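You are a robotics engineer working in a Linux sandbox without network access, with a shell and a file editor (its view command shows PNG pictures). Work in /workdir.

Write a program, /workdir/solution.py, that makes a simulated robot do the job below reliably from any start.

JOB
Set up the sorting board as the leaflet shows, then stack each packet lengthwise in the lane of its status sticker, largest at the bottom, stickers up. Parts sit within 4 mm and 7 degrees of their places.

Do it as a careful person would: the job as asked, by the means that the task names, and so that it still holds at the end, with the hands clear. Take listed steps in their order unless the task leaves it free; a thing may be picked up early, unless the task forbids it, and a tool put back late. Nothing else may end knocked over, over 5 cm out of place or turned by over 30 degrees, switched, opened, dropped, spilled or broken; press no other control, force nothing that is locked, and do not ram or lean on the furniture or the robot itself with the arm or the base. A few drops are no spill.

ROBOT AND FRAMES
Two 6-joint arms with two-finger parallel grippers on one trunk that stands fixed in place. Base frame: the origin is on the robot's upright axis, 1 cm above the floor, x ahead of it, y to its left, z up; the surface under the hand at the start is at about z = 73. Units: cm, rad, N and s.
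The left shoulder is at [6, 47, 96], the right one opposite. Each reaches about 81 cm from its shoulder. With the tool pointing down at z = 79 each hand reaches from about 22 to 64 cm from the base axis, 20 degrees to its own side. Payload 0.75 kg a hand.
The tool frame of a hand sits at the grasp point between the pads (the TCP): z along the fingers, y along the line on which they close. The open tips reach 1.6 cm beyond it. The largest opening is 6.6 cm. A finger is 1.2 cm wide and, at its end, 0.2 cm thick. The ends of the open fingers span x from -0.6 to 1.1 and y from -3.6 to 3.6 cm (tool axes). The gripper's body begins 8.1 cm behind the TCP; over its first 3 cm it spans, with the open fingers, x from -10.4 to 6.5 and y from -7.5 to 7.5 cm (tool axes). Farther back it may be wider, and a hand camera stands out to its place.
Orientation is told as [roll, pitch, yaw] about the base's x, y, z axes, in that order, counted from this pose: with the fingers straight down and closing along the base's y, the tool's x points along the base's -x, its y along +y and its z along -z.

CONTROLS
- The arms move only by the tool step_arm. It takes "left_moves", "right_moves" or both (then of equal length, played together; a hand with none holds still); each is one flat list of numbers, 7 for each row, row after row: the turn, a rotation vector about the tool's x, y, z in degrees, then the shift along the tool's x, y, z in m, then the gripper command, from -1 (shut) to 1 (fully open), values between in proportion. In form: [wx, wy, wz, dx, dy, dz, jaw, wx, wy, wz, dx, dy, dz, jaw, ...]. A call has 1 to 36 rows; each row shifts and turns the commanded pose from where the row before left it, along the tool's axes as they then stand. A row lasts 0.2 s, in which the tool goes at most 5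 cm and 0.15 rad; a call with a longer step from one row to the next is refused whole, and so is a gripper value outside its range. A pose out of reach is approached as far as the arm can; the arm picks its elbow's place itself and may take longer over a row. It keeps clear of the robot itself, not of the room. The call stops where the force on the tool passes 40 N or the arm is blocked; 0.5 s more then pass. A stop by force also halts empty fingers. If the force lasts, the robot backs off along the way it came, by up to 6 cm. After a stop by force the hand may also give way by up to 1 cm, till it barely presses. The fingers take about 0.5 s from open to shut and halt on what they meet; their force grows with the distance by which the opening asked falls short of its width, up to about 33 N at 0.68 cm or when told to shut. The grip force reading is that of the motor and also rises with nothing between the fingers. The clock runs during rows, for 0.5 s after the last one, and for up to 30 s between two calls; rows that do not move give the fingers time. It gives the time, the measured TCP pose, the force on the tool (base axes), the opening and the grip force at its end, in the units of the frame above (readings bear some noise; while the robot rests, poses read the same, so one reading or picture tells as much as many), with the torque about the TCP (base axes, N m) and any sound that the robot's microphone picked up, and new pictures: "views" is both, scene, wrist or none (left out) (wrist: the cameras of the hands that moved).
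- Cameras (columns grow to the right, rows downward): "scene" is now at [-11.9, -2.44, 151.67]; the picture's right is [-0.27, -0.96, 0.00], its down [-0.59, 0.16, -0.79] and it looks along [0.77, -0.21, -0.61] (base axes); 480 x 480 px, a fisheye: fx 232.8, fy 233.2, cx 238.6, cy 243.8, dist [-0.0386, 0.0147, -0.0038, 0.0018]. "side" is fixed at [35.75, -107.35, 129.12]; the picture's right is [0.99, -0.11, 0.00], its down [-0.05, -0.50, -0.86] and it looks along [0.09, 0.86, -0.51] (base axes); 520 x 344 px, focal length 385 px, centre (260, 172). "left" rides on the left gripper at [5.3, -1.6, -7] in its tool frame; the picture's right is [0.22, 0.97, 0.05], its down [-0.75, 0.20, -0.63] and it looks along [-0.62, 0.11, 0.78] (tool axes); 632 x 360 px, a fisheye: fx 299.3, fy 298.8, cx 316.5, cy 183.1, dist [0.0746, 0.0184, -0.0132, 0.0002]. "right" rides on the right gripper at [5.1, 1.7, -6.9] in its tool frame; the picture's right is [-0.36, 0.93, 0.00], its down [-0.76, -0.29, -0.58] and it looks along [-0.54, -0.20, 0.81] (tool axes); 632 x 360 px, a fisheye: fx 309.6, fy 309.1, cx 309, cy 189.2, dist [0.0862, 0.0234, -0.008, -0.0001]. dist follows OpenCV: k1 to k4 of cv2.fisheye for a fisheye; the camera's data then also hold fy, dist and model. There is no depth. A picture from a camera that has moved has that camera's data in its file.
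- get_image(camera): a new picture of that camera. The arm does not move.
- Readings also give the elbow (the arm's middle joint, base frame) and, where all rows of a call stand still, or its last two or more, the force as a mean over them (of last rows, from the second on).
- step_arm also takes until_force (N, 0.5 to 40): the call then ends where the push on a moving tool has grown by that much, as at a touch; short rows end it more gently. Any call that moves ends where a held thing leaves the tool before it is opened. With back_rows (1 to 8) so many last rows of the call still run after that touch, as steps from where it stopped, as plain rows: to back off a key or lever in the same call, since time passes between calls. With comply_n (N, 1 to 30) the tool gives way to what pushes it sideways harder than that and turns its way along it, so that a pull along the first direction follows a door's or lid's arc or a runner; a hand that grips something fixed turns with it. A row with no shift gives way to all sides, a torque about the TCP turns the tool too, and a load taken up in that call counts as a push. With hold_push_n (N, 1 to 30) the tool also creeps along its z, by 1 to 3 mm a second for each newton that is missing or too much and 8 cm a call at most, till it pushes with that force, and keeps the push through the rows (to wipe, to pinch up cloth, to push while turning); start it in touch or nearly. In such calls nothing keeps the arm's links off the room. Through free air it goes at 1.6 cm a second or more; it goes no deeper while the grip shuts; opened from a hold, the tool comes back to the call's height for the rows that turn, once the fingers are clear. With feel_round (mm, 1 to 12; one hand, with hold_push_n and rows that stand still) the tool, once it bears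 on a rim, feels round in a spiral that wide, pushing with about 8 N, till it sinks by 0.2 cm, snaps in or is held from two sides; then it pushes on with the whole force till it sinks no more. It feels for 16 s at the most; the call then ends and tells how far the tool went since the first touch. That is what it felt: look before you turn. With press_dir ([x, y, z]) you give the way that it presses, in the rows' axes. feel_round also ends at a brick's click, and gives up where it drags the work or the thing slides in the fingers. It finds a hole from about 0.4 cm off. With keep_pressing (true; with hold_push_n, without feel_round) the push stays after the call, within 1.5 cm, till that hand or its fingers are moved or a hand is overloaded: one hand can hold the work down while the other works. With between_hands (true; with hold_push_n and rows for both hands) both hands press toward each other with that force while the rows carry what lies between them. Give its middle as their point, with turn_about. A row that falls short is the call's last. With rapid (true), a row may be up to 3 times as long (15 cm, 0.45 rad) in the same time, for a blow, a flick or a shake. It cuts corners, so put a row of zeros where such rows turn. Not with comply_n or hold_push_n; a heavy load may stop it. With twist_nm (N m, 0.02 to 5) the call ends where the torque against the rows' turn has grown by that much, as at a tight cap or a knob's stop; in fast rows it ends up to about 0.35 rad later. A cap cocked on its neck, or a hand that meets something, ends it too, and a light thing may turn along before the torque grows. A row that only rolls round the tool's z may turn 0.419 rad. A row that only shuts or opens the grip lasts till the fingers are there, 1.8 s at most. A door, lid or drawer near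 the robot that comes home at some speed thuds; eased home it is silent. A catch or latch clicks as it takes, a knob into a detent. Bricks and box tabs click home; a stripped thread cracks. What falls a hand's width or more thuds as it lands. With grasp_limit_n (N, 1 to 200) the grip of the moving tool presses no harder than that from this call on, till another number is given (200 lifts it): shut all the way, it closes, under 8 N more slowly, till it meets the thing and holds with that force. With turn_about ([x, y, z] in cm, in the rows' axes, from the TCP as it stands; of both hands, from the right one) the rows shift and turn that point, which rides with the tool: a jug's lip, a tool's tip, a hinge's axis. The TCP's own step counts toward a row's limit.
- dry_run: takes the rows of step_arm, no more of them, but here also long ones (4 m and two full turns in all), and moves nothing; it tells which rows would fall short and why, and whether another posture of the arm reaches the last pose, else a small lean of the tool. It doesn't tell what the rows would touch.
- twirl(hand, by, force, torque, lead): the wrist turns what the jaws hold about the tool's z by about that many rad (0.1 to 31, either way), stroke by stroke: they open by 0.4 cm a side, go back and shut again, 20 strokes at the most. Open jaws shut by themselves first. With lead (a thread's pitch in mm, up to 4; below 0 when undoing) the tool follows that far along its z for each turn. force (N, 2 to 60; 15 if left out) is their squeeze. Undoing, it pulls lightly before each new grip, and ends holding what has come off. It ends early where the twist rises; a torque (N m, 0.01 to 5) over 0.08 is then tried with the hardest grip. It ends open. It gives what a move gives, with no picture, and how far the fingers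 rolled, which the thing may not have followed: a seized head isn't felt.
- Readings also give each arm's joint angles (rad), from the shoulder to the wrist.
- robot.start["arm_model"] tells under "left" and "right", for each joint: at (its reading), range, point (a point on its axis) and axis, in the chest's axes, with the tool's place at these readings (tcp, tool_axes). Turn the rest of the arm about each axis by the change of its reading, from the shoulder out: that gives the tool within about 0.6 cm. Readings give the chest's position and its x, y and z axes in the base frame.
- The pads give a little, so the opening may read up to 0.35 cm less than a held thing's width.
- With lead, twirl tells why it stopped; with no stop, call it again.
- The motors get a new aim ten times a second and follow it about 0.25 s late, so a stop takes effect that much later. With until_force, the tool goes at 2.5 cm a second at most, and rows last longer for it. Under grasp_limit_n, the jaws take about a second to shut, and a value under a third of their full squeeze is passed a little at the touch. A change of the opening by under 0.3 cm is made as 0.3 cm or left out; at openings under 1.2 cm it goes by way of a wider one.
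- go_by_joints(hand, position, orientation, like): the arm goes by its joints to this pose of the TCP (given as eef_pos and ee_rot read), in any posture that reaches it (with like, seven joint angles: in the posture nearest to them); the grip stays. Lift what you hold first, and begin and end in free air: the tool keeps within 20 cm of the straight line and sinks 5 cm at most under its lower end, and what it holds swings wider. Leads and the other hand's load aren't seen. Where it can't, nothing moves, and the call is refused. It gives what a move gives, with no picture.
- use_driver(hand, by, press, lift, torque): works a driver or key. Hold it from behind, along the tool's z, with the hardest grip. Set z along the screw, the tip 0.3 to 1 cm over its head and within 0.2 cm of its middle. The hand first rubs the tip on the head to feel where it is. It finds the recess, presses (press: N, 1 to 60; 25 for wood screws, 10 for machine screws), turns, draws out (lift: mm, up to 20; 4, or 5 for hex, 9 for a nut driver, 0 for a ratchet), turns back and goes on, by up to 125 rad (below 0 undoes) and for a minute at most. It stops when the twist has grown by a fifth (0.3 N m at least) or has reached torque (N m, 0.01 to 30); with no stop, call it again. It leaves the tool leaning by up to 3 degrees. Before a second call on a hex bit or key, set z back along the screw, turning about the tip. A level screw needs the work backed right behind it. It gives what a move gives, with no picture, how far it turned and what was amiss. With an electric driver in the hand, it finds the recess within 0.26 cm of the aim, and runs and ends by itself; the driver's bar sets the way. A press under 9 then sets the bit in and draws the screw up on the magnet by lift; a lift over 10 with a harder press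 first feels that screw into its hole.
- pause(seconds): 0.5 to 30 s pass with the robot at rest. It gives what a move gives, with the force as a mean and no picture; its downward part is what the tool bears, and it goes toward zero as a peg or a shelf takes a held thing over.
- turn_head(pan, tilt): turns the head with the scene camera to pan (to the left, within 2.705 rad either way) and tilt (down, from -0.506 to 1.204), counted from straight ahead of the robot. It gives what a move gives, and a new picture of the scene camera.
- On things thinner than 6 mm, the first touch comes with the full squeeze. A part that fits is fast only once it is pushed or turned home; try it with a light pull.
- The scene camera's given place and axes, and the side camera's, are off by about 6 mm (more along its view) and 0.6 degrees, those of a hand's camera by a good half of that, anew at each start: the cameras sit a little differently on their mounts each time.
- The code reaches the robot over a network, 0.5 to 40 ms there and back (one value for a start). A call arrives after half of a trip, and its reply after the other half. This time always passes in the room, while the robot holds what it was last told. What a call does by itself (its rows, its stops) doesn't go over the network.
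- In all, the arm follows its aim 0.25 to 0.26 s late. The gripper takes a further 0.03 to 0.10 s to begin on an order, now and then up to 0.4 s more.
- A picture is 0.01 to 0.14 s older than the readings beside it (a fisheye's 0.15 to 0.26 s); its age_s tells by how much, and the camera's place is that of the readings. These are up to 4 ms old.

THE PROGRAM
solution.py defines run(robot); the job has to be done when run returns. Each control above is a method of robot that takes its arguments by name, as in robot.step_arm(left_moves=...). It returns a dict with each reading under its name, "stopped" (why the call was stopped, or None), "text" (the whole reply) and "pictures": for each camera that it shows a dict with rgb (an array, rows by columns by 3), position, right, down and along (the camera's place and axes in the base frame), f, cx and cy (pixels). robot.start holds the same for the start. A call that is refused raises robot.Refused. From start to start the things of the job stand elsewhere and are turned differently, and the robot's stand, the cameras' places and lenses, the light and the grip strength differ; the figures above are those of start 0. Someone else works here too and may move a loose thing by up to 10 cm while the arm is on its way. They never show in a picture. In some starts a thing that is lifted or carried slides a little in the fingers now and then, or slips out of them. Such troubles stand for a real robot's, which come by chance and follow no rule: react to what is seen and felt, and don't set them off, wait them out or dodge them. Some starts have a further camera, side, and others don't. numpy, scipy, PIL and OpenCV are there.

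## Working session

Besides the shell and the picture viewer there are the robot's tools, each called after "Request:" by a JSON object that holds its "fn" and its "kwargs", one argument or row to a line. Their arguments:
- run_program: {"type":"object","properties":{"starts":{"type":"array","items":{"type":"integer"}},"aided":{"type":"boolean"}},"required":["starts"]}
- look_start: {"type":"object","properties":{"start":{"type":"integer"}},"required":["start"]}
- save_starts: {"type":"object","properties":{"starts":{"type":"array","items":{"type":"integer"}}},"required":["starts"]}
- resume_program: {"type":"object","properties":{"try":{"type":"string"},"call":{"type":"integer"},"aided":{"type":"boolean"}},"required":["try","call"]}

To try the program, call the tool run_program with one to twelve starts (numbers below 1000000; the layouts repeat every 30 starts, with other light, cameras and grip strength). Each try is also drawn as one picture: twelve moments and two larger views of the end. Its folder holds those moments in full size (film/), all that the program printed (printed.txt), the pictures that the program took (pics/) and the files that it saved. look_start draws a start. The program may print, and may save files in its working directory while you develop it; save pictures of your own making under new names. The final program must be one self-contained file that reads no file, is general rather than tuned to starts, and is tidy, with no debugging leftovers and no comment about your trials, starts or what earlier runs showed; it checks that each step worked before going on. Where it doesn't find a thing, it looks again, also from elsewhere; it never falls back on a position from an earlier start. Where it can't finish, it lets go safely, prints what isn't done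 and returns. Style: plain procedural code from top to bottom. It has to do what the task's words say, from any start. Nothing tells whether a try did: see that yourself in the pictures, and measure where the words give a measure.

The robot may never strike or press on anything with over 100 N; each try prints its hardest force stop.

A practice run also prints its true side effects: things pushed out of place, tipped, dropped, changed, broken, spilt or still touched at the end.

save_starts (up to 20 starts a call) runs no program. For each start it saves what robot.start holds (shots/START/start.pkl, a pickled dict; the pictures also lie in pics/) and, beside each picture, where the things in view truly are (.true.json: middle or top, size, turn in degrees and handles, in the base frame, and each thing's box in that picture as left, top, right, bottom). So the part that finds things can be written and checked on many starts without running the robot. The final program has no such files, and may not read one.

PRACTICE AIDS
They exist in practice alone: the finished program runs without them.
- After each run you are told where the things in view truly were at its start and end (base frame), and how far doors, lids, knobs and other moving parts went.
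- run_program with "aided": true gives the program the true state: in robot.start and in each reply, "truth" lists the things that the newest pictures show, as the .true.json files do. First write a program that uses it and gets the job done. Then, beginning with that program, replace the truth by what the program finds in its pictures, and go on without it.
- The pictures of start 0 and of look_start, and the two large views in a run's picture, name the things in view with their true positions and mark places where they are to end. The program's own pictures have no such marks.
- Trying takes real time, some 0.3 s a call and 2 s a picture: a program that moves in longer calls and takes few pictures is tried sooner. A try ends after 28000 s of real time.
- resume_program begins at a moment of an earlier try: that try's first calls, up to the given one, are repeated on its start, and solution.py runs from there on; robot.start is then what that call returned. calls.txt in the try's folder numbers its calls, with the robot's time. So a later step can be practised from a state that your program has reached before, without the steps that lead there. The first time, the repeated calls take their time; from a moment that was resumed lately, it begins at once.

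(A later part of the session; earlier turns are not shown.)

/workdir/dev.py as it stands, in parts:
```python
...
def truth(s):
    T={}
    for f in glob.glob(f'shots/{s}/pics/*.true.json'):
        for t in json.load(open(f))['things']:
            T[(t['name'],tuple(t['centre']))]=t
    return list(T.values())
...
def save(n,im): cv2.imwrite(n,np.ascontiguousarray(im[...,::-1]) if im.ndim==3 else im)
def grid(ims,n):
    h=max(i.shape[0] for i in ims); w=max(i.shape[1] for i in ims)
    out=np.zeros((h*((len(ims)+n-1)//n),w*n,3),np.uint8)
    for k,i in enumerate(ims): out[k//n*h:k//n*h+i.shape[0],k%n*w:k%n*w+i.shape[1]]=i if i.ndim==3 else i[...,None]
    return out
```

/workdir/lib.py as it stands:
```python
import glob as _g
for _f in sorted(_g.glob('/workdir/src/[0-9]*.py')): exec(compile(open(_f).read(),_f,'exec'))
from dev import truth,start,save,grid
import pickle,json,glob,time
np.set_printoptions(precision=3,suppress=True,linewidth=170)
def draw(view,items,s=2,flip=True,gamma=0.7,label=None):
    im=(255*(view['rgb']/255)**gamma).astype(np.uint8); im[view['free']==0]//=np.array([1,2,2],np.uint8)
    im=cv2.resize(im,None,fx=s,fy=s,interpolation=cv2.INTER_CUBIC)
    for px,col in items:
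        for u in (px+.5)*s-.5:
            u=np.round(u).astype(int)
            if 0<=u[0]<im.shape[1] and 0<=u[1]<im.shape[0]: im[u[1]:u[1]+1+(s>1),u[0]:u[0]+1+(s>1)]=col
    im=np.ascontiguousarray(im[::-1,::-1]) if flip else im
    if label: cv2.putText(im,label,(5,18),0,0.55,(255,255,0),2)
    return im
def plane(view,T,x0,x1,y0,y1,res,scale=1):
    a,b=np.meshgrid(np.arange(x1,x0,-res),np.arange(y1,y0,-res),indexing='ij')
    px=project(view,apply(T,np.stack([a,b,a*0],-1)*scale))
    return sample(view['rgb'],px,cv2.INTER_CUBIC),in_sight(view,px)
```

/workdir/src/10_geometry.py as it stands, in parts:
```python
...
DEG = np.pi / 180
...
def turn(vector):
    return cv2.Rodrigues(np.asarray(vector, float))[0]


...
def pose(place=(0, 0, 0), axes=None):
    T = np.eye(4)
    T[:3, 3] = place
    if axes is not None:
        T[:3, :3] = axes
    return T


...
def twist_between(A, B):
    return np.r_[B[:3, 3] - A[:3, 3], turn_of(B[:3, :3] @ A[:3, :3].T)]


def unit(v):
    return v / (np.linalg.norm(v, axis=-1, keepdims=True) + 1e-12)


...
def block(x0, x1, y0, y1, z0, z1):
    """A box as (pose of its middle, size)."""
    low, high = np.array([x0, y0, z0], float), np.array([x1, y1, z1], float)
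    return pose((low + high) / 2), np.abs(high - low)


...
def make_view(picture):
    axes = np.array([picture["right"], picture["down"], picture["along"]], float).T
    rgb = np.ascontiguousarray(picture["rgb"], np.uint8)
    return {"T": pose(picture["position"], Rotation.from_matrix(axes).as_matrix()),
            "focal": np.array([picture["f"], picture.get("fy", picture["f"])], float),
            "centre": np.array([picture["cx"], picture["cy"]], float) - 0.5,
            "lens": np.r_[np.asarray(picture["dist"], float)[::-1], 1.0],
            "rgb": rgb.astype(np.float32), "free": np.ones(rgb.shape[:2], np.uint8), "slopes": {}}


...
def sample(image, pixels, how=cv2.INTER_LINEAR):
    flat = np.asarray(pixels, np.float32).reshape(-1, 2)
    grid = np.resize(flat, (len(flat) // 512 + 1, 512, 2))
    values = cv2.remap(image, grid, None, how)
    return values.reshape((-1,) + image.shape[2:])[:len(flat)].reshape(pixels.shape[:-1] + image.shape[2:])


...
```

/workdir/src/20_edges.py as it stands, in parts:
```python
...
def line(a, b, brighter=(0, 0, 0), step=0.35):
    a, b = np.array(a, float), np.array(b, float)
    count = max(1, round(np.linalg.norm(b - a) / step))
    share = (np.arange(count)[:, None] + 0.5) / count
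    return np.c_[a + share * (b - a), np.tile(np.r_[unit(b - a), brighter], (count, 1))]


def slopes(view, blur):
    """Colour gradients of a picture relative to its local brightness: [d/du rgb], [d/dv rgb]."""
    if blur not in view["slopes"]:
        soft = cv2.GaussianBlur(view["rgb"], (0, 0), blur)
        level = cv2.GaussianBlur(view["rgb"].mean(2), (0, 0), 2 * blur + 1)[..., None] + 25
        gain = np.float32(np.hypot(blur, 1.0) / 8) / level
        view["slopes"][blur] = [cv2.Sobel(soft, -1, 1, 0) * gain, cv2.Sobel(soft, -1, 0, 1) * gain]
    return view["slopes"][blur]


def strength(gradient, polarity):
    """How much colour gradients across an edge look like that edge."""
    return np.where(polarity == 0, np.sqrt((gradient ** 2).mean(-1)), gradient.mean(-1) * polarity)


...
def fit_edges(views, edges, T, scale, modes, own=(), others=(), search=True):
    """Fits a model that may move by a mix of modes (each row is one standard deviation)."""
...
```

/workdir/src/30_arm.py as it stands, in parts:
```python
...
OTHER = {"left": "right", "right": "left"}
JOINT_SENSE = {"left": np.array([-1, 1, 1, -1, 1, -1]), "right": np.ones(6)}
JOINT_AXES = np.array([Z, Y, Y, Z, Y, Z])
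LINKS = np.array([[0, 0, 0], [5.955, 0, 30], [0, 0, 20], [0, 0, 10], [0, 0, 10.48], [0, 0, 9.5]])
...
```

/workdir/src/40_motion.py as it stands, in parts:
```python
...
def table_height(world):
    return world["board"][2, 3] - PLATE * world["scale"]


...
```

```bash
cd /workdir && cat src/50_calibrate.py
```

```text
# ---------------------------------------------------------------- looking and calibrating

LEAFLET_LEAN = 30 * DEG
SIGHT = np.array([-0.37, 0, 0.93])


def hand_view(world, arm):
    view = make_view(world["robot"].get_image(camera=arm["hand"])["pictures"][arm["hand"]])
    view.update(hand=arm["hand"], read=joints(world, arm) - arm["offsets"], opening=opening(world, arm))
    return locate_view(arm, view)


def locate_view(arm, view):
    view["T"], view["free"] = arm["camera"], np.ones_like(view["free"])
    blank_out(view, finger_pieces(view["opening"]), 3)
    view["T"] = chain(arm["hand"], view["read"] + arm["offsets"])[0] @ arm["camera"]
    return view


def head_view(world, pan, tilt):
    world["reading"] = world["robot"].turn_head(pan=pan, tilt=tilt)
    world["reading"] = world["robot"].pause(seconds=0.5)
    return make_view(world["robot"].get_image(camera="scene")["pictures"]["scene"])


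def find_board(view):
    """Fits the board in a picture of the head: a bright floor between two dark rails."""
    x, y = np.meshgrid(np.arange(20, 95, 0.5), np.arange(-75, 75, 0.5), indexing="ij")
    grey = np.log(sample(view["rgb"], project(view, np.stack([x, y, 0 * x + 75], -1))).min(-1) + 10)
    a, b = np.meshgrid(np.arange(-20, 20.1, 0.5), np.arange(-26, 26.1, 0.5), indexing="ij")
    guesses = []
    for yaw in np.arange(-21, 22, 3) * DEG:
        along, across = np.abs(a * np.cos(yaw) + b * np.sin(yaw)), np.abs(b * np.cos(yaw) - a * np.sin(yaw))
        floor, rails = (along < 6.5) & (across < 20), (np.abs(along - 9) < 1) & (across < 21)
        score = cv2.filter2D(grey, -1, floor / floor.sum() - rails / rails.sum())
        i = np.argmax(score)
        guesses.append((score.flat[i], pose((x.flat[i], y.flat[i], 74.5), turn(yaw * Z))))
    guesses.sort(key=lambda guess: -guess[0])
    modes = np.diag([0.8, 1.5, 0, 0, 0, 0.03, 0.035])[[0, 1, 5, 6]]
    fits = [fit_edges([view], BOARD_EDGES, T, 0.985, modes, BOARD_BOXES) for _, T in guesses[:3]]
    return max(fits, key=lambda fit: fit["support"])


def viewpoints(arm, targets, distances, count, lean=35):
    """Tool poses in reach from which the hand's camera sees one of the targets past the fingers."""
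    random = np.random.default_rng(1)
    angles = random.uniform([-180, -lean, -0.7 * lean], [180, 0.5 * lean, 0.7 * lean], (count, 3))
    poses = np.tile(np.eye(4), (count, 1, 1))
    poses[:, :3, :3] = Rotation.from_euler("ZYX", angles, degrees=True).as_matrix() @ FINGERS_DOWN
    ahead = arm["camera"][:3, 3] + random.uniform(*distances, (count, 1)) * SIGHT
    poses[:, :3, 3] = targets[random.integers(len(targets), size=count)] - np.einsum("nij,nj->ni", poses[:, :3, :3], ahead)
    return poses[reachable(arm, poses, 2)]


def is_clear(arm, T, boxes, margin):
    return gaps(apply(T, gripper_pieces(arm, WIDE)), boxes).min() > margin


def imagined_view(arm, T):
    return {**arm["lens"], "T": T @ arm["camera"]}


def in_order(world, arm, poses):
    """The poses as a short tour."""
    here, left, tour = joints(world, arm), list(poses), []
    while left:
        tour.append(left.pop(np.argmin(np.abs(solve(arm["hand"], np.array(left)) - here) @ [2, 1, 1, 1, 1, 1])))
        here = solve(arm["hand"], tour[-1])
    return tour


def fit_board_in_view(world, view, shift, angle):
    """Fits the board as if the hand, and not the board, were off by about that much."""
    board = world["board"]
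    modes = modes_about(view["T"][:3, 3] + 5 * Z, board[:3, 3], np.diag([shift] * 3 + [angle] * 3))
    return fit_edges([view], BOARD_EDGES, board, world["scale"], modes, BOARD_BOXES,
                     kit_boxes(world)[len(BOARD_BOXES):])


def sighting(view, fit, floor):
    """A fit, kept as a pose relative to the camera with a weight for its errors."""
    spread = np.linalg.inv(fit["information"][:6, :6] / 4 + 1e-3 * np.eye(6))
    noise = modes_about(view["T"][:3, 3], fit["T"][:3, 3], np.diag(floor))
    axes = np.kron(np.eye(2), view["T"][:3, :3])
    return {"hand": view["hand"], "read": view["read"], "seen": inverse(view["T"]) @ fit["T"], "scale": fit["scale"],
            "weight": np.linalg.cholesky(np.linalg.inv(spread + noise.T @ noise)).T @ axes}


def calibrate(world):
    """Solves for the board's pose and scale, the joints' offsets and the cameras' mounts."""
    spread = np.r_[2, 2, 1, 0.04, 0.03, ([0.012] * 3 + [0.06] * 3 + [0.4] * 3 + [0.005] * 3) * 2]
    first, first_scale = world["first_board"]

    def unpack(mix):
        x = mix * spread
        arms = {hand: (y[:6], twisted(world["arms"][hand]["mounted"], y[6:])) for hand, y in zip(HANDS, (x[5:17], x[17:]))}
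        return twisted(first, np.r_[x[:3], 0, 0, x[3]]), first_scale + x[4], arms

    def errors(mix):
        board, scale, arms = unpack(mix)
        out = []
        for s in world["sightings"]:
            offsets, camera = arms[s["hand"]]
            expected = inverse(camera)
            if s["read"] is not None:
                expected = expected @ inverse(chain(s["hand"], s["read"] + offsets)[0]) @ board
                expected[:3, 3] *= s["scale"] / scale
            out.append(s["weight"] @ twist_between(s["seen"], expected))
        return np.array(out)

    mix = world["calibration"]
    for limit in (30, 8, 3, 3, 3):
        error = errors(mix)
        weight = np.repeat(1 / (1 + (error ** 2).sum(1) / limit ** 2), 6)
        rate = np.array([(errors(mix + 1e-4 * e) - error).ravel() / 1e-4 for e in np.eye(len(mix))])
        mix = mix - np.linalg.solve((rate * weight) @ rate.T + np.eye(len(mix)), (rate * weight) @ error.ravel() + mix)
    world["calibration"] = mix
    world["board"], world["scale"], arms = unpack(mix)
    for hand in HANDS:
        world["arms"][hand]["offsets"], world["arms"][hand]["camera"] = arms[hand]
    return np.linalg.norm(errors(mix), axis=1)


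def sight_fingers(world, arm, views):
    """Measures the camera's place in the hand on the open fingers, in the mean of some pictures."""
    mean = {**views[0], "T": arm["camera"], "rgb": np.mean([v["rgb"] for v in views], 0), "slopes": {}, "read": None,
            "free": np.ones_like(views[0]["free"])}
    fit = fit_edges([mean], finger_edges(WIDE), pose(), 1, 0.4 * np.eye(6)[:3])
    if fit["support"] > 0.6:
        world["sightings"] = [s for s in world["sightings"] if s["hand"] != arm["hand"] or s["read"] is not None]
        world["sightings"].append(sighting(mean, fit, [0.01] * 3 + [0.001] * 3))
        calibrate(world)
    arm["lens"].update(T=arm["camera"], free=np.ones_like(mean["free"]))
    blank_out(arm["lens"], finger_pieces(WIDE), 6)


def calibrate_arm(world, arm):
    """Looks at the board from postures that differ as much as they can. Gives the views."""
    targets = apply(world["board"], [(-2, y, 0) for y in range(-15, 16, 3)])
    poses = viewpoints(arm, targets, (21, 34), 2500, 45)[:300]
    boxes = obstacles(world)
    poses = poses[[is_clear(arm, T, boxes, 3) for T in poses]]
    postures = solve(arm["hand"], poses) * [2.5, 1, 1, 1.5, 1.5, 0.6]
    nearest = np.linalg.norm(postures - np.median(postures, 0), axis=1)
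    index, nearest, views, good = nearest.argmin(), np.full(len(poses), np.inf), [], 0
    for _ in range(16):
        travel(world, arm, poses[index])
        views.append(hand_view(world, arm))
        if good < 2:
            sight_fingers(world, arm, views)
        view = locate_view(arm, views[-1])
        fit = fit_board_in_view(world, view, *((0.4, 0.02) if good > 2 else (0.9, 0.055)))
        if fit["support"] > 0.55 and fit["count"] > 150:
            world["sightings"].append(sighting(view, fit, [0.02] * 3 + [0.001] * 3))
            misfit = calibrate(world)
            good = sum(m < 5 for m, s in zip(misfit, world["sightings"]) if s["hand"] == arm["hand"]) - 1
        if good >= 9:
            break
        nearest = np.minimum(nearest, np.linalg.norm(postures - postures[index], axis=1))
        index = nearest.argmax()
    sight_fingers(world, arm, views)
    return views if good >= 5 else []


def survey(world, arm, spots, times, most):
    """Takes pictures until the hand's camera has seen each spot that many times."""
    poses = viewpoints(arm, spots, (27, 40), 1500, 30)[:350]
    boxes = obstacles(world)
    poses = poses[[is_clear(arm, T, boxes, 3) for T in poses]]
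    sees = []
    for T in poses:
        view = imagined_view(arm, T)
        ray = view["T"][:3, 3] - spots
        sees.append(in_sight(view, project(view, spots), 10) & (unit(ray)[:, 2] > 0.6))
    wanted, chosen, fresh = np.full(len(spots), float(times)), [], np.ones(len(poses))
    while len(poses) and len(chosen) < most and (np.dot(sees, wanted) * fresh).max() > 0.01 * len(spots):
        index = np.argmax(np.dot(sees, wanted ** 2) * fresh)
        chosen.append(poses[index])
        wanted = np.maximum(wanted - sees[index], 0)
        fresh *= np.linalg.norm((poses - poses[index])[:, :3] @ arm["camera"][:, 3], axis=1) > 7
    views = []
    for T in in_order(world, arm, chosen):
        travel(world, arm, T)
        views.append(hand_view(world, arm))
    return views


def survey_table(world):
    spots = apply(world["board"], [(x, y, 2) for x in range(-30, 25, 3) for y in range(-57, 58, 3)
                                   if abs(y) > 20 or x < 10])
    views = []
    for hand, arm in world["arms"].items():
        park(world, world["arms"][OTHER[hand]])
        views += survey(world, arm, spots[spots[:, 1] * SIDE[hand] > -2], 4, 12)
    return views


def get_bearings(world):
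    """Finds the board and calibrates both arms on it. Tells whether that worked."""
    for arm in world["arms"].values():
        park(world, arm)
    for pan, tilt in ((0, 0.9), (0.3, 0.8), (-0.3, 1.0)):
        fit = find_board(head_view(world, pan, tilt))
        if fit["support"] > 0.4:
            break
    else:
        return False
    world["board"], world["scale"] = world["first_board"] = fit["T"], fit["scale"]
    for arm in sorted(world["arms"].values(), key=lambda arm: -SIDE[arm["hand"]] * fit["T"][1, 3]):
        if not calibrate_arm(world, arm):
            return False
        park(world, arm)
    return True


def make_world(robot):
    world = {"robot": robot, "reading": robot.start, "board": pose((55, 0, 75)), "scale": 1.0, "parts": [],
             "surveyed": False, "sightings": [], "calibration": np.zeros(29)}
    world["arms"] = {hand: make_arm(world, hand) for hand in HANDS}
    return world
```

View /workdir/start0/pics/000_scene.png

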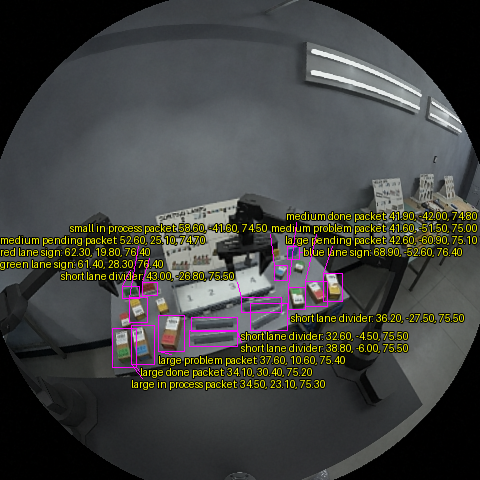

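View /workdir/start0/pics/000_side.png

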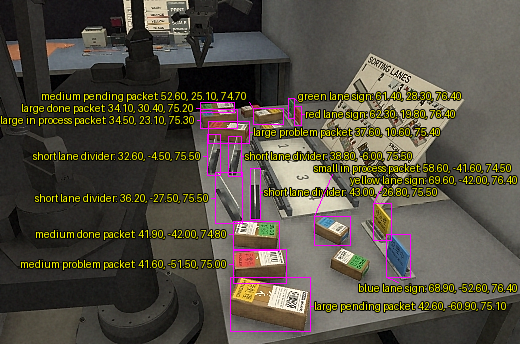

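Request:
{"fn": "run_program", "kwargs": {
  "starts": [0,1,3,4,5,6]
}}

```text
start 0: the simulator could not run this start; take another

start 1: the simulator could not run this start; take another

start 3: the simulator could not run this start; take another

start 4: the program ran to its end; ended at 291 s after 112 calls; force stops 0; side effects: none; picture: runs/008_start4/film.png
truly, at the start (base frame, cm): short lane divider middle [34.0, 7.8, 77.3], turned -4.0 degrees; short lane divider middle [31.2, -14.2, 77.3], turned -7.0 degrees; short lane divider middle [40.6, 8.4, 77.3], turned 0.0 degrees; short lane divider middle [36.1, -14.6, 77.3], turned -13.0 degrees; yellow lane sign middle [68.3, 34.3, 78.3], turned -95.0 degrees; blue lane sign middle [59.2, -46.5, 78.3], turned -96.0 degrees; green lane sign middle [67.4, 23.8, 78.3], turned -94.0 degrees; red lane sign middle [60.3, -36.0, 78.3], turned -96.0 degrees; large done packet middle [45.7, 39.5, 77.0], turned 82.0 degrees; large problem packet middle [44.3, 29.9, 77.2], turned 76.0 degrees; large in process packet middle [36.1, -30.0, 77.1], turned 74.0 degrees; large pending packet middle [32.9, -46.8, 76.9], turned -88.0 degrees; medium pending packet middle [35.1, -38.9, 76.5], turned 83.0 degrees; medium problem packet middle [59.2, 34.1, 76.8], turned -100.0 degrees; medium done packet middle [42.0, 22.4, 76.6], turned 86.0 degrees; small in process packet middle [62.6, 41.7, 76.3], turned -12.0 degrees
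truly, at the end (base frame, cm): short lane divider middle [34.0, 7.8, 77.3], turned -4.0 degrees; short lane divider middle [31.2, -14.2, 77.3], turned -7.0 degrees; short lane divider middle [40.6, 8.4, 77.3], turned 0.0 degrees; short lane divider middle [36.1, -14.6, 77.3], turned -13.0 degrees; yellow lane sign middle [68.3, 34.3, 78.3], turned -95.0 degrees; blue lane sign middle [59.2, -46.5, 78.3], turned -96.0 degrees; green lane sign middle [67.4, 23.8, 78.3], turned -94.0 degrees; red lane sign middle [60.3, -36.0, 78.3], turned -96.0 degrees; large done packet middle [45.7, 39.5, 77.0], turned 82.0 degrees; large problem packet middle [44.3, 29.9, 77.2], turned 76.0 degrees; large in process packet middle [36.1, -30.0, 77.1], turned 74.0 degrees; large pending packet middle [32.9, -46.8, 76.9], turned -88.0 degrees; medium pending packet middle [35.1, -38.9, 76.5], turned 83.0 degrees; medium problem packet middle [59.2, 34.1, 76.8], turned -100.0 degrees; medium done packet middle [42.0, 22.4, 76.6], turned 86.0 degrees; small in process packet middle [62.6, 41.7, 76.3], turned -12.0 degrees

start 5: the simulator could not run this start; take another

start 6: the program ran to its end; ended at 286 s after 108 calls; force stops 0; side effects: none; picture: runs/008_start6/film.png
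truly, at the start (base frame, cm): short lane divider middle [29.2, -5.5, 76.1], turned 10.0 degrees; short lane divider middle [31.0, -26.3, 76.1], turned 8.0 degrees; short lane divider middle [38.5, -5.4, 76.1], turned 7.0 degrees; short lane divider middle [37.1, -25.2, 76.1], turned 0.0 degrees; yellow lane sign middle [60.0, 14.7, 77.0], turned -88.0 degrees; blue lane sign middle [63.1, -44.7, 77.0], turned -90.0 degrees; green lane sign middle [58.6, 25.4, 77.0], turned -90.0 degrees; red lane sign middle [62.4, -56.3, 77.0], turned -88.0 degrees; large done packet middle [42.4, -41.2, 75.7], turned -93.0 degrees; large problem packet middle [34.2, 9.8, 76.0], turned -88.0 degrees; large in process packet middle [41.2, -52.0, 75.9], turned -98.0 degrees; large pending packet middle [38.3, -61.3, 75.6], turned -89.0 degrees; medium pending packet middle [32.9, 18.0, 75.2], turned 101.0 degrees; medium problem packet middle [51.3, 17.7, 75.5], turned -86.0 degrees; medium done packet middle [50.2, 9.5, 75.3], turned -93.0 degrees; small in process packet middle [51.6, 29.3, 75.0], turned -104.0 degrees
truly, at the end (base frame, cm): short lane divider middle [29.2, -5.5, 76.1], turned 10.0 degrees; short lane divider middle [31.0, -26.3, 76.1], turned 8.0 degrees; short lane divider middle [38.5, -5.4, 76.1], turned 7.0 degrees; short lane divider middle [37.1, -25.2, 76.1], turned 0.0 degrees; yellow lane sign middle [60.0, 14.7, 77.0], turned -88.0 degrees; blue lane sign middle [63.1, -44.7, 77.0], turned -90.0 degrees; green lane sign middle [58.6, 25.4, 77.0], turned -90.0 degrees; red lane sign middle [62.4, -56.3, 77.0], turned -88.0 degrees; large done packet middle [42.4, -41.2, 75.7], turned -93.0 degrees; large problem packet middle [34.2, 9.8, 76.0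], turned -88.0 degrees; large in process packet middle [41.2, -52.0, 75.9], turned -98.0 degrees; large pending packet middle [38.3, -61.3, 75.6], turned -89.0 degrees; medium pending packet middle [32.9, 18.0, 75.2], turned 101.0 degrees; medium problem packet middle [51.3, 17.7, 75.5], turned -86.0 degrees; medium done packet middle [50.2, 9.5, 75.3], turned -93.0 degrees; small in process packet middle [51.6, 29.3, 75.0], turned -104.0 degrees
```

```bash
cd /workdir && ls -la runs/ | tail -20 && for d in runs/008*; do echo $d; ls -la $d | head -20; cat $d/o.txt 2>/dev/null; done; df -h /workdir /tmp; free -m
```

```text
total 68
drwxr-xr-x 17 agent agent 4096 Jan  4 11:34 .
drwxr-xr-x  8 agent agent 4096 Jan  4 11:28 ..
drwxr-xr-x  3 agent agent 4096 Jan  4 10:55 002_start1
drwxr-xr-x  4 agent agent 4096 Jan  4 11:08 004_start0
drwxr-xr-x  4 agent agent 4096 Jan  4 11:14 005_start1
drwxr-xr-x  4 agent agent 4096 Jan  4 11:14 005_start14
drwxr-xr-x  4 agent agent 4096 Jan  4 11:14 005_start5
drwxr-xr-x  4 agent agent 4096 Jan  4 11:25 006_start3
drwxr-xr-x  4 agent agent 4096 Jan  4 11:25 006_start6
drwxr-xr-x  4 agent agent 4096 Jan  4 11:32 007_start2
drwxr-xr-x  4 agent agent 4096 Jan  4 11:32 007_start8
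drwxr-xr-x  4 agent agent 4096 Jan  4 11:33 008_start0
drwxr-xr-x  4 agent agent 4096 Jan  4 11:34 008_start1
drwxr-xr-x  4 agent agent 4096 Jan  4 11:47 008_start3
drwxr-xr-x  4 agent agent 4096 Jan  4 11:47 008_start4
drwxr-xr-x  4 agent agent 4096 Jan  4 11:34 008_start5
drwxr-xr-x  4 agent agent 4096 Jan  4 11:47 008_start6
runs/008_start0
total 56
drwxr-xr-x  4 agent agent  4096 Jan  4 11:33 .
drwxr-xr-x 17 agent agent  4096 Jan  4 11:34 ..
drwxr-xr-x  2 agent agent  4096 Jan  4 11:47 .link
-rw-r--r--  1 agent agent     0 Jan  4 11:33 o.txt
drwxr-xr-x  2 agent agent  4096 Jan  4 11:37 pics
-rw-r--r--  1 agent agent     0 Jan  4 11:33 printed.txt
-rw-r--r--  1 agent agent 40337 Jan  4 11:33 solution.py
runs/008_start1
total 56
drwxr-xr-x  4 agent agent  4096 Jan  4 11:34 .
drwxr-xr-x 17 agent agent  4096 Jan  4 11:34 ..
drwxr-xr-x  2 agent agent  4096 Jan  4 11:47 .link
-rw-r--r--  1 agent agent     0 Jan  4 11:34 o.txt
drwxr-xr-x  2 agent agent  4096 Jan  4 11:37 pics
-rw-r--r--  1 agent agent     0 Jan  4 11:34 printed.txt
-rw-r--r--  1 agent agent 40337 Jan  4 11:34 solution.py
runs/008_start3
total 16524
drwxr-xr-x  4 agent agent     4096 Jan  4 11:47 .
drwxr-xr-x 17 agent agent     4096 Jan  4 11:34 ..
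drwxr-xr-x  2 agent agent     4096 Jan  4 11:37 .link
-rw-r--r--  1 agent agent 16860553 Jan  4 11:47 log.pkl
-rw-r--r--  1 agent agent        0 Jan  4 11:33 o.txt
drwxr-xr-x  2 agent agent     4096 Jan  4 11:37 pics
-rw-r--r--  1 agent agent        0 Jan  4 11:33 printed.txt
-rw-r--r--  1 agent agent    40337 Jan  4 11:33 solution.py
runs/008_start4
total 47744
drwxr-xr-x  4 agent agent     4096 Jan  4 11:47 .
drwxr-xr-x 17 agent agent     4096 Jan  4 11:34 ..
-rw-r--r--  1 agent agent     2260 Jan  1  1970 calls.txt
drwxr-xr-x  2 agent agent     4096 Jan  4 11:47 film
-rw-r--r--  1 agent agent   987348 Jan  1  1970 film.png
-rw-r--r--  1 agent agent 47832017 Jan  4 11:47 log.pkl
-rw-r--r--  1 agent agent      365 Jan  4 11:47 o.txt
drwxr-xr-x  2 agent agent     4096 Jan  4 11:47 pics
-rw-r--r--  1 agent agent        0 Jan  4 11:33 printed.txt
-rw-r--r--  1 agent agent    40337 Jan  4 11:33 solution.py
r 0.85/734 r 0.81/833 r 0.79/759 r 0.81/396 r 0.87/626 r 0.78/656 r 0.69/835 r 0.35/318 r 0.64/477 r 0.85/479 l 0.85/310 l 0.84/508 l 0.84/569 l 0.87/464 l 0.82/413 l 0.77/831 l 0.84/563 l 0.75/440 l 0.68/560 
 True [0.7 1.1 1.1 1.1 1.7 1.  1.4 1.4 2.3 0.5 1.4 2.1 2.2 2.2 1.7 2.8 1.9 1.4
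 2.8 0.7] [54.9  -4.99 75.65] 1.037813802406256 75.023315044016 9.480823926
runs/008_start5
total 56
drwxr-xr-x  4 agent agent  4096 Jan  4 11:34 .
drwxr-xr-x 17 agent agent  4096 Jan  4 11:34 ..
drwxr-xr-x  2 agent agent  4096 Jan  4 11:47 .link
-rw-r--r--  1 agent agent     0 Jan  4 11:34 o.txt
drwxr-xr-x  2 agent agent  4096 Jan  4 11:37 pics
-rw-r--r--  1 agent agent     0 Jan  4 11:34 printed.txt
-rw-r--r--  1 agent agent 40337 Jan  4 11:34 solution.py
runs/008_start6
total 47716
drwxr-xr-x  4 agent agent     4096 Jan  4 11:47 .
drwxr-xr-x 17 agent agent     4096 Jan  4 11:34 ..
-rw-r--r--  1 agent agent     2178 Jan  1  1970 calls.txt
drwxr-xr-x  2 agent agent     4096 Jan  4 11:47 film
-rw-r--r--  1 agent agent   961473 Jan  1  1970 film.png
-rw-r--r--  1 agent agent 47832013 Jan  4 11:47 log.pkl
-rw-r--r--  1 agent agent      371 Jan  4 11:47 o.txt
drwxr-xr-x  2 agent agent     4096 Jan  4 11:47 pics
-rw-r--r--  1 agent agent        0 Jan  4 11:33 printed.txt
-rw-r--r--  1 agent agent    40337 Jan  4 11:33 solution.py
r 0.71/574 r 0.68/782 r 0.66/747 r 0.30/553 r 0.77/586 r 0.68/725 r 0.56/491 r 0.77/610 r 0.69/410 r 0.71/570 l 0.85/546 l 0.76/754 l 0.74/743 l 0.83/450 l 0.84/716 l 0.81/497 l 0.66/437 l 0.81/752 l 0.75/295 
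 True [2.  3.1 2.9 2.5 2.5 0.9 1.7 2.9 1.9 0.5 1.6 2.7 3.5 1.6 1.  1.5 1.2 3.2
 2.2 0.2] [ 52.88 -15.25  74.46] 1.0267331079374025 73.84396634735927 9.600299613
Filesystem      Size  Used Avail Use% Mounted on
/dev/vda        252G  2.4G   79G   3% /
/dev/vda        252G  2.4G   79G   3% /
               total        used        free      shared  buff/cache   available
Mem:            3984         346        3571          13         286        3638
Swap:              0           0           0
```

```bash
cd /workdir && python3 - <<'E'
import re
p='src/10_geometry.py'; s=open(p).read()
s=s.replace('''"rgb": rgb.astype(np.float32), "free": np.ones(rgb.shape[:2], np.uint8), "slopes": {}}''','''"rgb": rgb, "free": np.ones(rgb.shape[:2], np.uint8)}''')
s=s.replace("values = cv2.remap(image, grid, None, how)","values = cv2.remap(image, grid, None, how).astype(np.float32)")
open(p,'w').write(s)
p='src/20_edges.py'; s=open(p).read()
a=s.index('    if blur not in view["slopes"]'); b=s.index('def strength')
s=s[:a]+'''    soft = cv2.GaussianBlur(view["rgb"].astype(np.float32), (0, 0), blur)
    level = cv2.GaussianBlur(cv2.transform(soft, np.full((1, 3), 1 / 3)), (0, 0), 1.7 * blur + 1)[..., None] + 25
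    gain = np.float32(np.hypot(blur, 1.0) / 8) / level
    return cv2.Sobel(soft, -1, 1, 0) * gain, cv2.Sobel(soft, -1, 0, 1) * gain


'''+s[b:]
open(p,'w').write(s)
p='src/50_calibrate.py'; s=open(p).read()
s=s.replace('''"rgb": np.mean([v["rgb"] for v in views], 0), "slopes": {}, "read": None,
            "free": np.ones_like(views[0]["free"])}''','''"read": None, "free": np.ones_like(views[0]["free"]),
            "rgb": np.mean([v["rgb"] for v in views], 0, np.float32)}''')
open(p,'w').write(s)
p='src/30_arm.py'; s=open(p).read()
s=s.replace('''JOINT_SENSE = {"left": np.array([-1, 1, 1, -1, 1, -1]), "right": np.ones(6)}\n''','')
open(p,'w').write(s)
E
cat >> lib.py <<'E'
def log(s):
    return pickle.load(open(sorted(glob.glob(f'/workdir/runs/*_start{s}/log.pkl'))[-1],'rb'))
E
cat > m8.py <<'E'
from lib import *
L=log(4); V=L['views']
print(len(V))
save('v/a.png',grid([draw(v,[],1,flip=False,gamma=.8,label=str(i)) for i,v in enumerate(V[:12])],3))
E
python3 m8.py
```

```text
24
```

View /workdir/v/a.png

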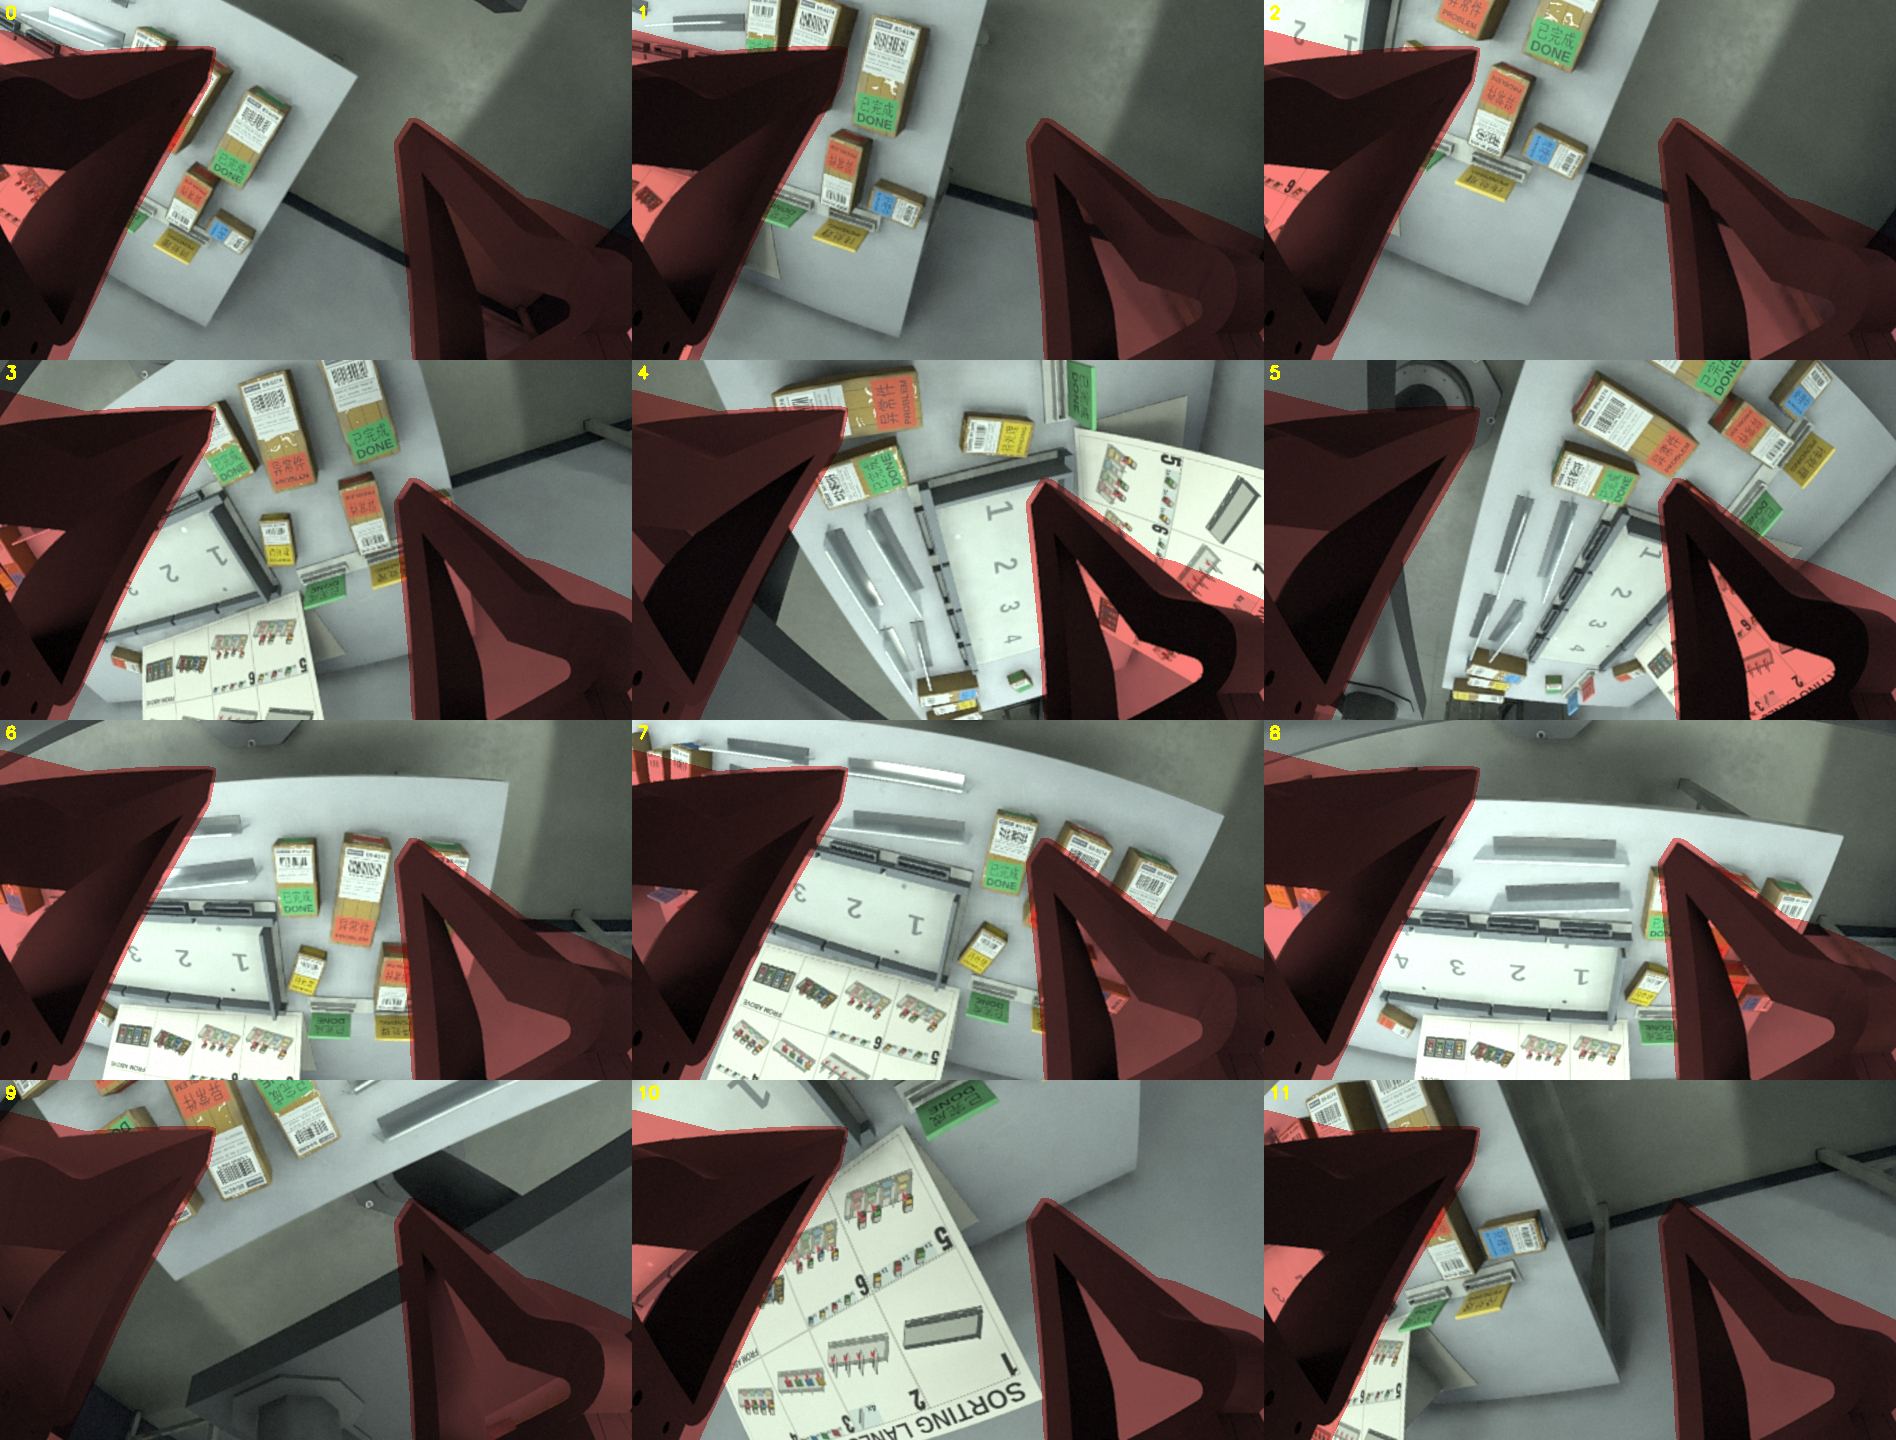

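```bash
cd /workdir && cat > m8.py <<'E'
from lib import *
from scipy.optimize import least_squares
print(truth(4)[0])
def box_e(sz,n=None):
    w,l,h=sz; E=[]
    for s in (1,-1):
        for z in (0,h):
            E+= [line((s*w/2,-l/2,z),(s*w/2,l/2,z),step=l/30),line((-w/2,s*l/2,z),(w/2,s*l/2,z),step=w/14)]
        for t in (1,-1): E.append(line((s*w/2,t*l/2,0),(s*w/2,t*l/2,h),step=h/10))
    return np.concatenate(E)
def mean_plane(V,T,x0,x1,y0,y1,res,k=1,minc=.5,n=6):
    c=[]
    for v in V:
        d=v['T'][:3,3]-T[:3,3]; cs=unit(d)@T[:3,2]
        if cs<minc: continue
        im,ok=plane(v,T,x0,x1,y0,y1,res,k)
        if ok.mean()>.9: c.append((-cs/np.linalg.norm(d)**2,im))
    c.sort(key=lambda a:a[0])
    if not c: return np.zeros((10,10,3),np.uint8)
    return np.clip(np.mean([i for _,i in c[:n]],0),0,255).astype(np.uint8)
if __name__=='__main__':
  rows=[]; OUT={}
  for s in (4,6,2,8):
    L=log(s); w=L['w']; V=L['views']+L['cal']; k=w['scale']; th=table_height(w)
    for t in sorted(truth(s),key=lambda t:t['name']):
        if 'packet' not in t['name']: continue
        sz=np.array(t['size']); T=pose((*t['centre'][:2],th),turn(t['turn_deg']*DEG*Z) if 'turn_deg' in t else turn(t['yaw_deg']*DEG*Z))
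        f=fit_edges(V,box_e(sz),T,1,np.diag([.5,.5,.15,0,0,.03])[[0,1,2,5]],[block(-sz[0]/2,sz[0]/2,-sz[1]/2,sz[1]/2,0,sz[2])])
        print(s,t['name'],sz/k,twist_between(T,f['T']).round(2),round(f['support'],2),f['count'])
        OUT[s,t['name']]=(f['T'],sz)
        rows.append(mean_plane(V,f['T']@pose(sz[2]*Z,turn(Z*np.pi/2)),-7.5,7.5,-3.5,3.5,.05,k))
  pickle.dump(OUT,open('pk.pkl','wb'))
  save('v/a.png',grid(rows,11))
E
python3 m8.py
```

```text
{'name': 'short lane divider', 'centre': [34.0, 7.8, 77.3], 'size': [2.5, 18.4, 5.2], 'yaw': -4.0, 'tilt': 0, 'foot_top_z': [74.8, 79.9], 'box': [20, -148, 232, -8]}Traceback (most recent call last):
  File "/workdir/m8.py", line 27, in <module>
    sz=np.array(t['size']); T=pose((*t['centre'][:2],th),turn(t['turn_deg']*DEG*Z) if 'turn_deg' in t else turn(t['yaw_deg']*DEG*Z))
                                                                                                                ~^^^^^^^^^^^
KeyError: 'yaw_deg'
```

```bash
cd /workdir && sed -i "s/turn(t\['turn_deg'\]\*DEG\*Z) if 'turn_deg' in t else turn(t\['yaw_deg'\]\*DEG\*Z)/turn(t['yaw']*DEG*Z)/; /^print(truth/d" m8.py && python3 m8.py
```

```text
4 large done packet [ 5.589 12.526  4.432] [ 0.23  0.02 -0.31  0.    0.   -0.01] 0.49 1543
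4 large in process packet [ 5.3   12.815  4.625] [ 0.21  0.05 -0.37  0.    0.    0.01] 0.47 2664
4 large pending packet [ 5.492 13.394  4.24 ] [ 0.26 -0.08 -0.41  0.    0.   -0.01] 0.49 1970
4 large problem packet [ 5.396 13.104  4.818] [ 0.21  0.01 -0.36  0.    0.    0.01] 0.49 2059
4 medium done packet [5.011 9.539 3.565] [ 0.18  0.03 -0.25  0.    0.   -0.01] 0.43 2249
4 medium pending packet [ 4.914 10.406  3.372] [ 0.15 -0.06 -0.38  0.    0.   -0.  ] 0.42 2519
4 medium problem packet [ 4.818 10.117  4.047] [ 0.3  -0.02 -0.16  0.    0.   -0.  ] 0.43 2024
4 small in process packet [4.143 7.034 2.987] [ 0.41  0.01 -0.17  0.    0.    0.04] 0.42 1437
6 large done packet [ 5.649 12.467  4.383] [ 0.73  0.39 -0.33  0.    0.    0.  ] 0.37 2024
6 large in process packet [ 5.259 12.856  4.578] [ 0.85  0.42 -0.33  0.    0.   -0.01] 0.39 1557
6 large pending packet [ 5.552 13.441  4.188] [ 1.11  0.17 -0.46  0.    0.    0.01] 0.41 1277
6 large problem packet [ 5.357 13.148  4.772] [ 0.35  0.34 -0.26  0.    0.    0.01] 0.43 2602
6 medium done packet [4.967 9.545 3.604] [ 0.29  0.39 -0.45  0.    0.    0.01] 0.37 3299
6 medium pending packet [ 4.87  10.421  3.409] [ 0.02  0.31 -0.4   0.    0.   -0.01] 0.34 2145
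6 medium problem packet [ 4.772 10.129  3.993] [ 0.28  0.47 -0.41  0.    0.    0.02] 0.37 3008
6 small in process packet [4.091 7.013 3.019] [-0.04  0.49 -0.27  0.    0.    0.01] 0.38 2174
2 large done packet [ 5.638 12.505  4.408] [-0.4   0.03 -0.39  0.    0.    0.02] 0.41 1638
2 large in process packet [ 5.33  12.813  4.613] [-0.72 -0.21 -0.24  0.    0.    0.02] 0.45 2023
2 large pending packet [ 5.535 13.428  4.203] [-0.77 -0.12 -0.22  0.    0.    0.01] 0.47 1555
2 large problem packet [ 5.433 13.12   4.818] [-0.49  0.08 -0.31  0.    0.    0.  ] 0.39 2734
2 medium done packet [5.023 9.533 3.588] [-0.88 -0.07 -0.2   0.    0.   -0.01] 0.43 1882
2 medium pending packet [ 4.92  10.353  3.383] [-0.55  0.04 -0.34  0.    0.   -0.  ] 0.37 2566
2 medium problem packet [ 4.818 10.148  3.998] [-0.32 -0.04 -0.23  0.    0.   -0.01] 0.35 2896
2 small in process packet [4.1   6.97  2.973] [-0.32 -0.11 -0.22  0.    0.    0.01] 0.41 2481
8 large done packet [ 5.638 12.519  4.396] [-0.42  0.7  -0.14  0.    0.    0.03] 0.42 2131
8 large in process packet [ 5.256 12.805  4.587] [-0.28  0.77 -0.28  0.    0.    0.04] 0.4 2940
8 large pending packet [ 5.543 13.379  4.205] [ 1.37  0.88 -0.3   0.    0.    0.02] 0.47 1762
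8 large problem packet [ 5.352 13.092  4.778] [ 0.04  0.73 -0.25  0.    0.    0.03] 0.46 3009
8 medium done packet [4.969 9.461 3.631] [ 1.32  0.85 -0.4   0.    0.    0.03] 0.49 2244
8 medium pending packet [ 4.874 10.416  3.44 ] [ 1.1   0.83 -0.35  0.    0.    0.  ] 0.38 2772
8 medium problem packet [ 4.778 10.13   4.014] [ 0.14  0.92 -0.42  0.    0.    0.02] 0.37 3318
8 small in process packet [4.109 6.976 2.962] [-0.5   0.99 -0.11  0.    0.    0.01] 0.45 2331
```

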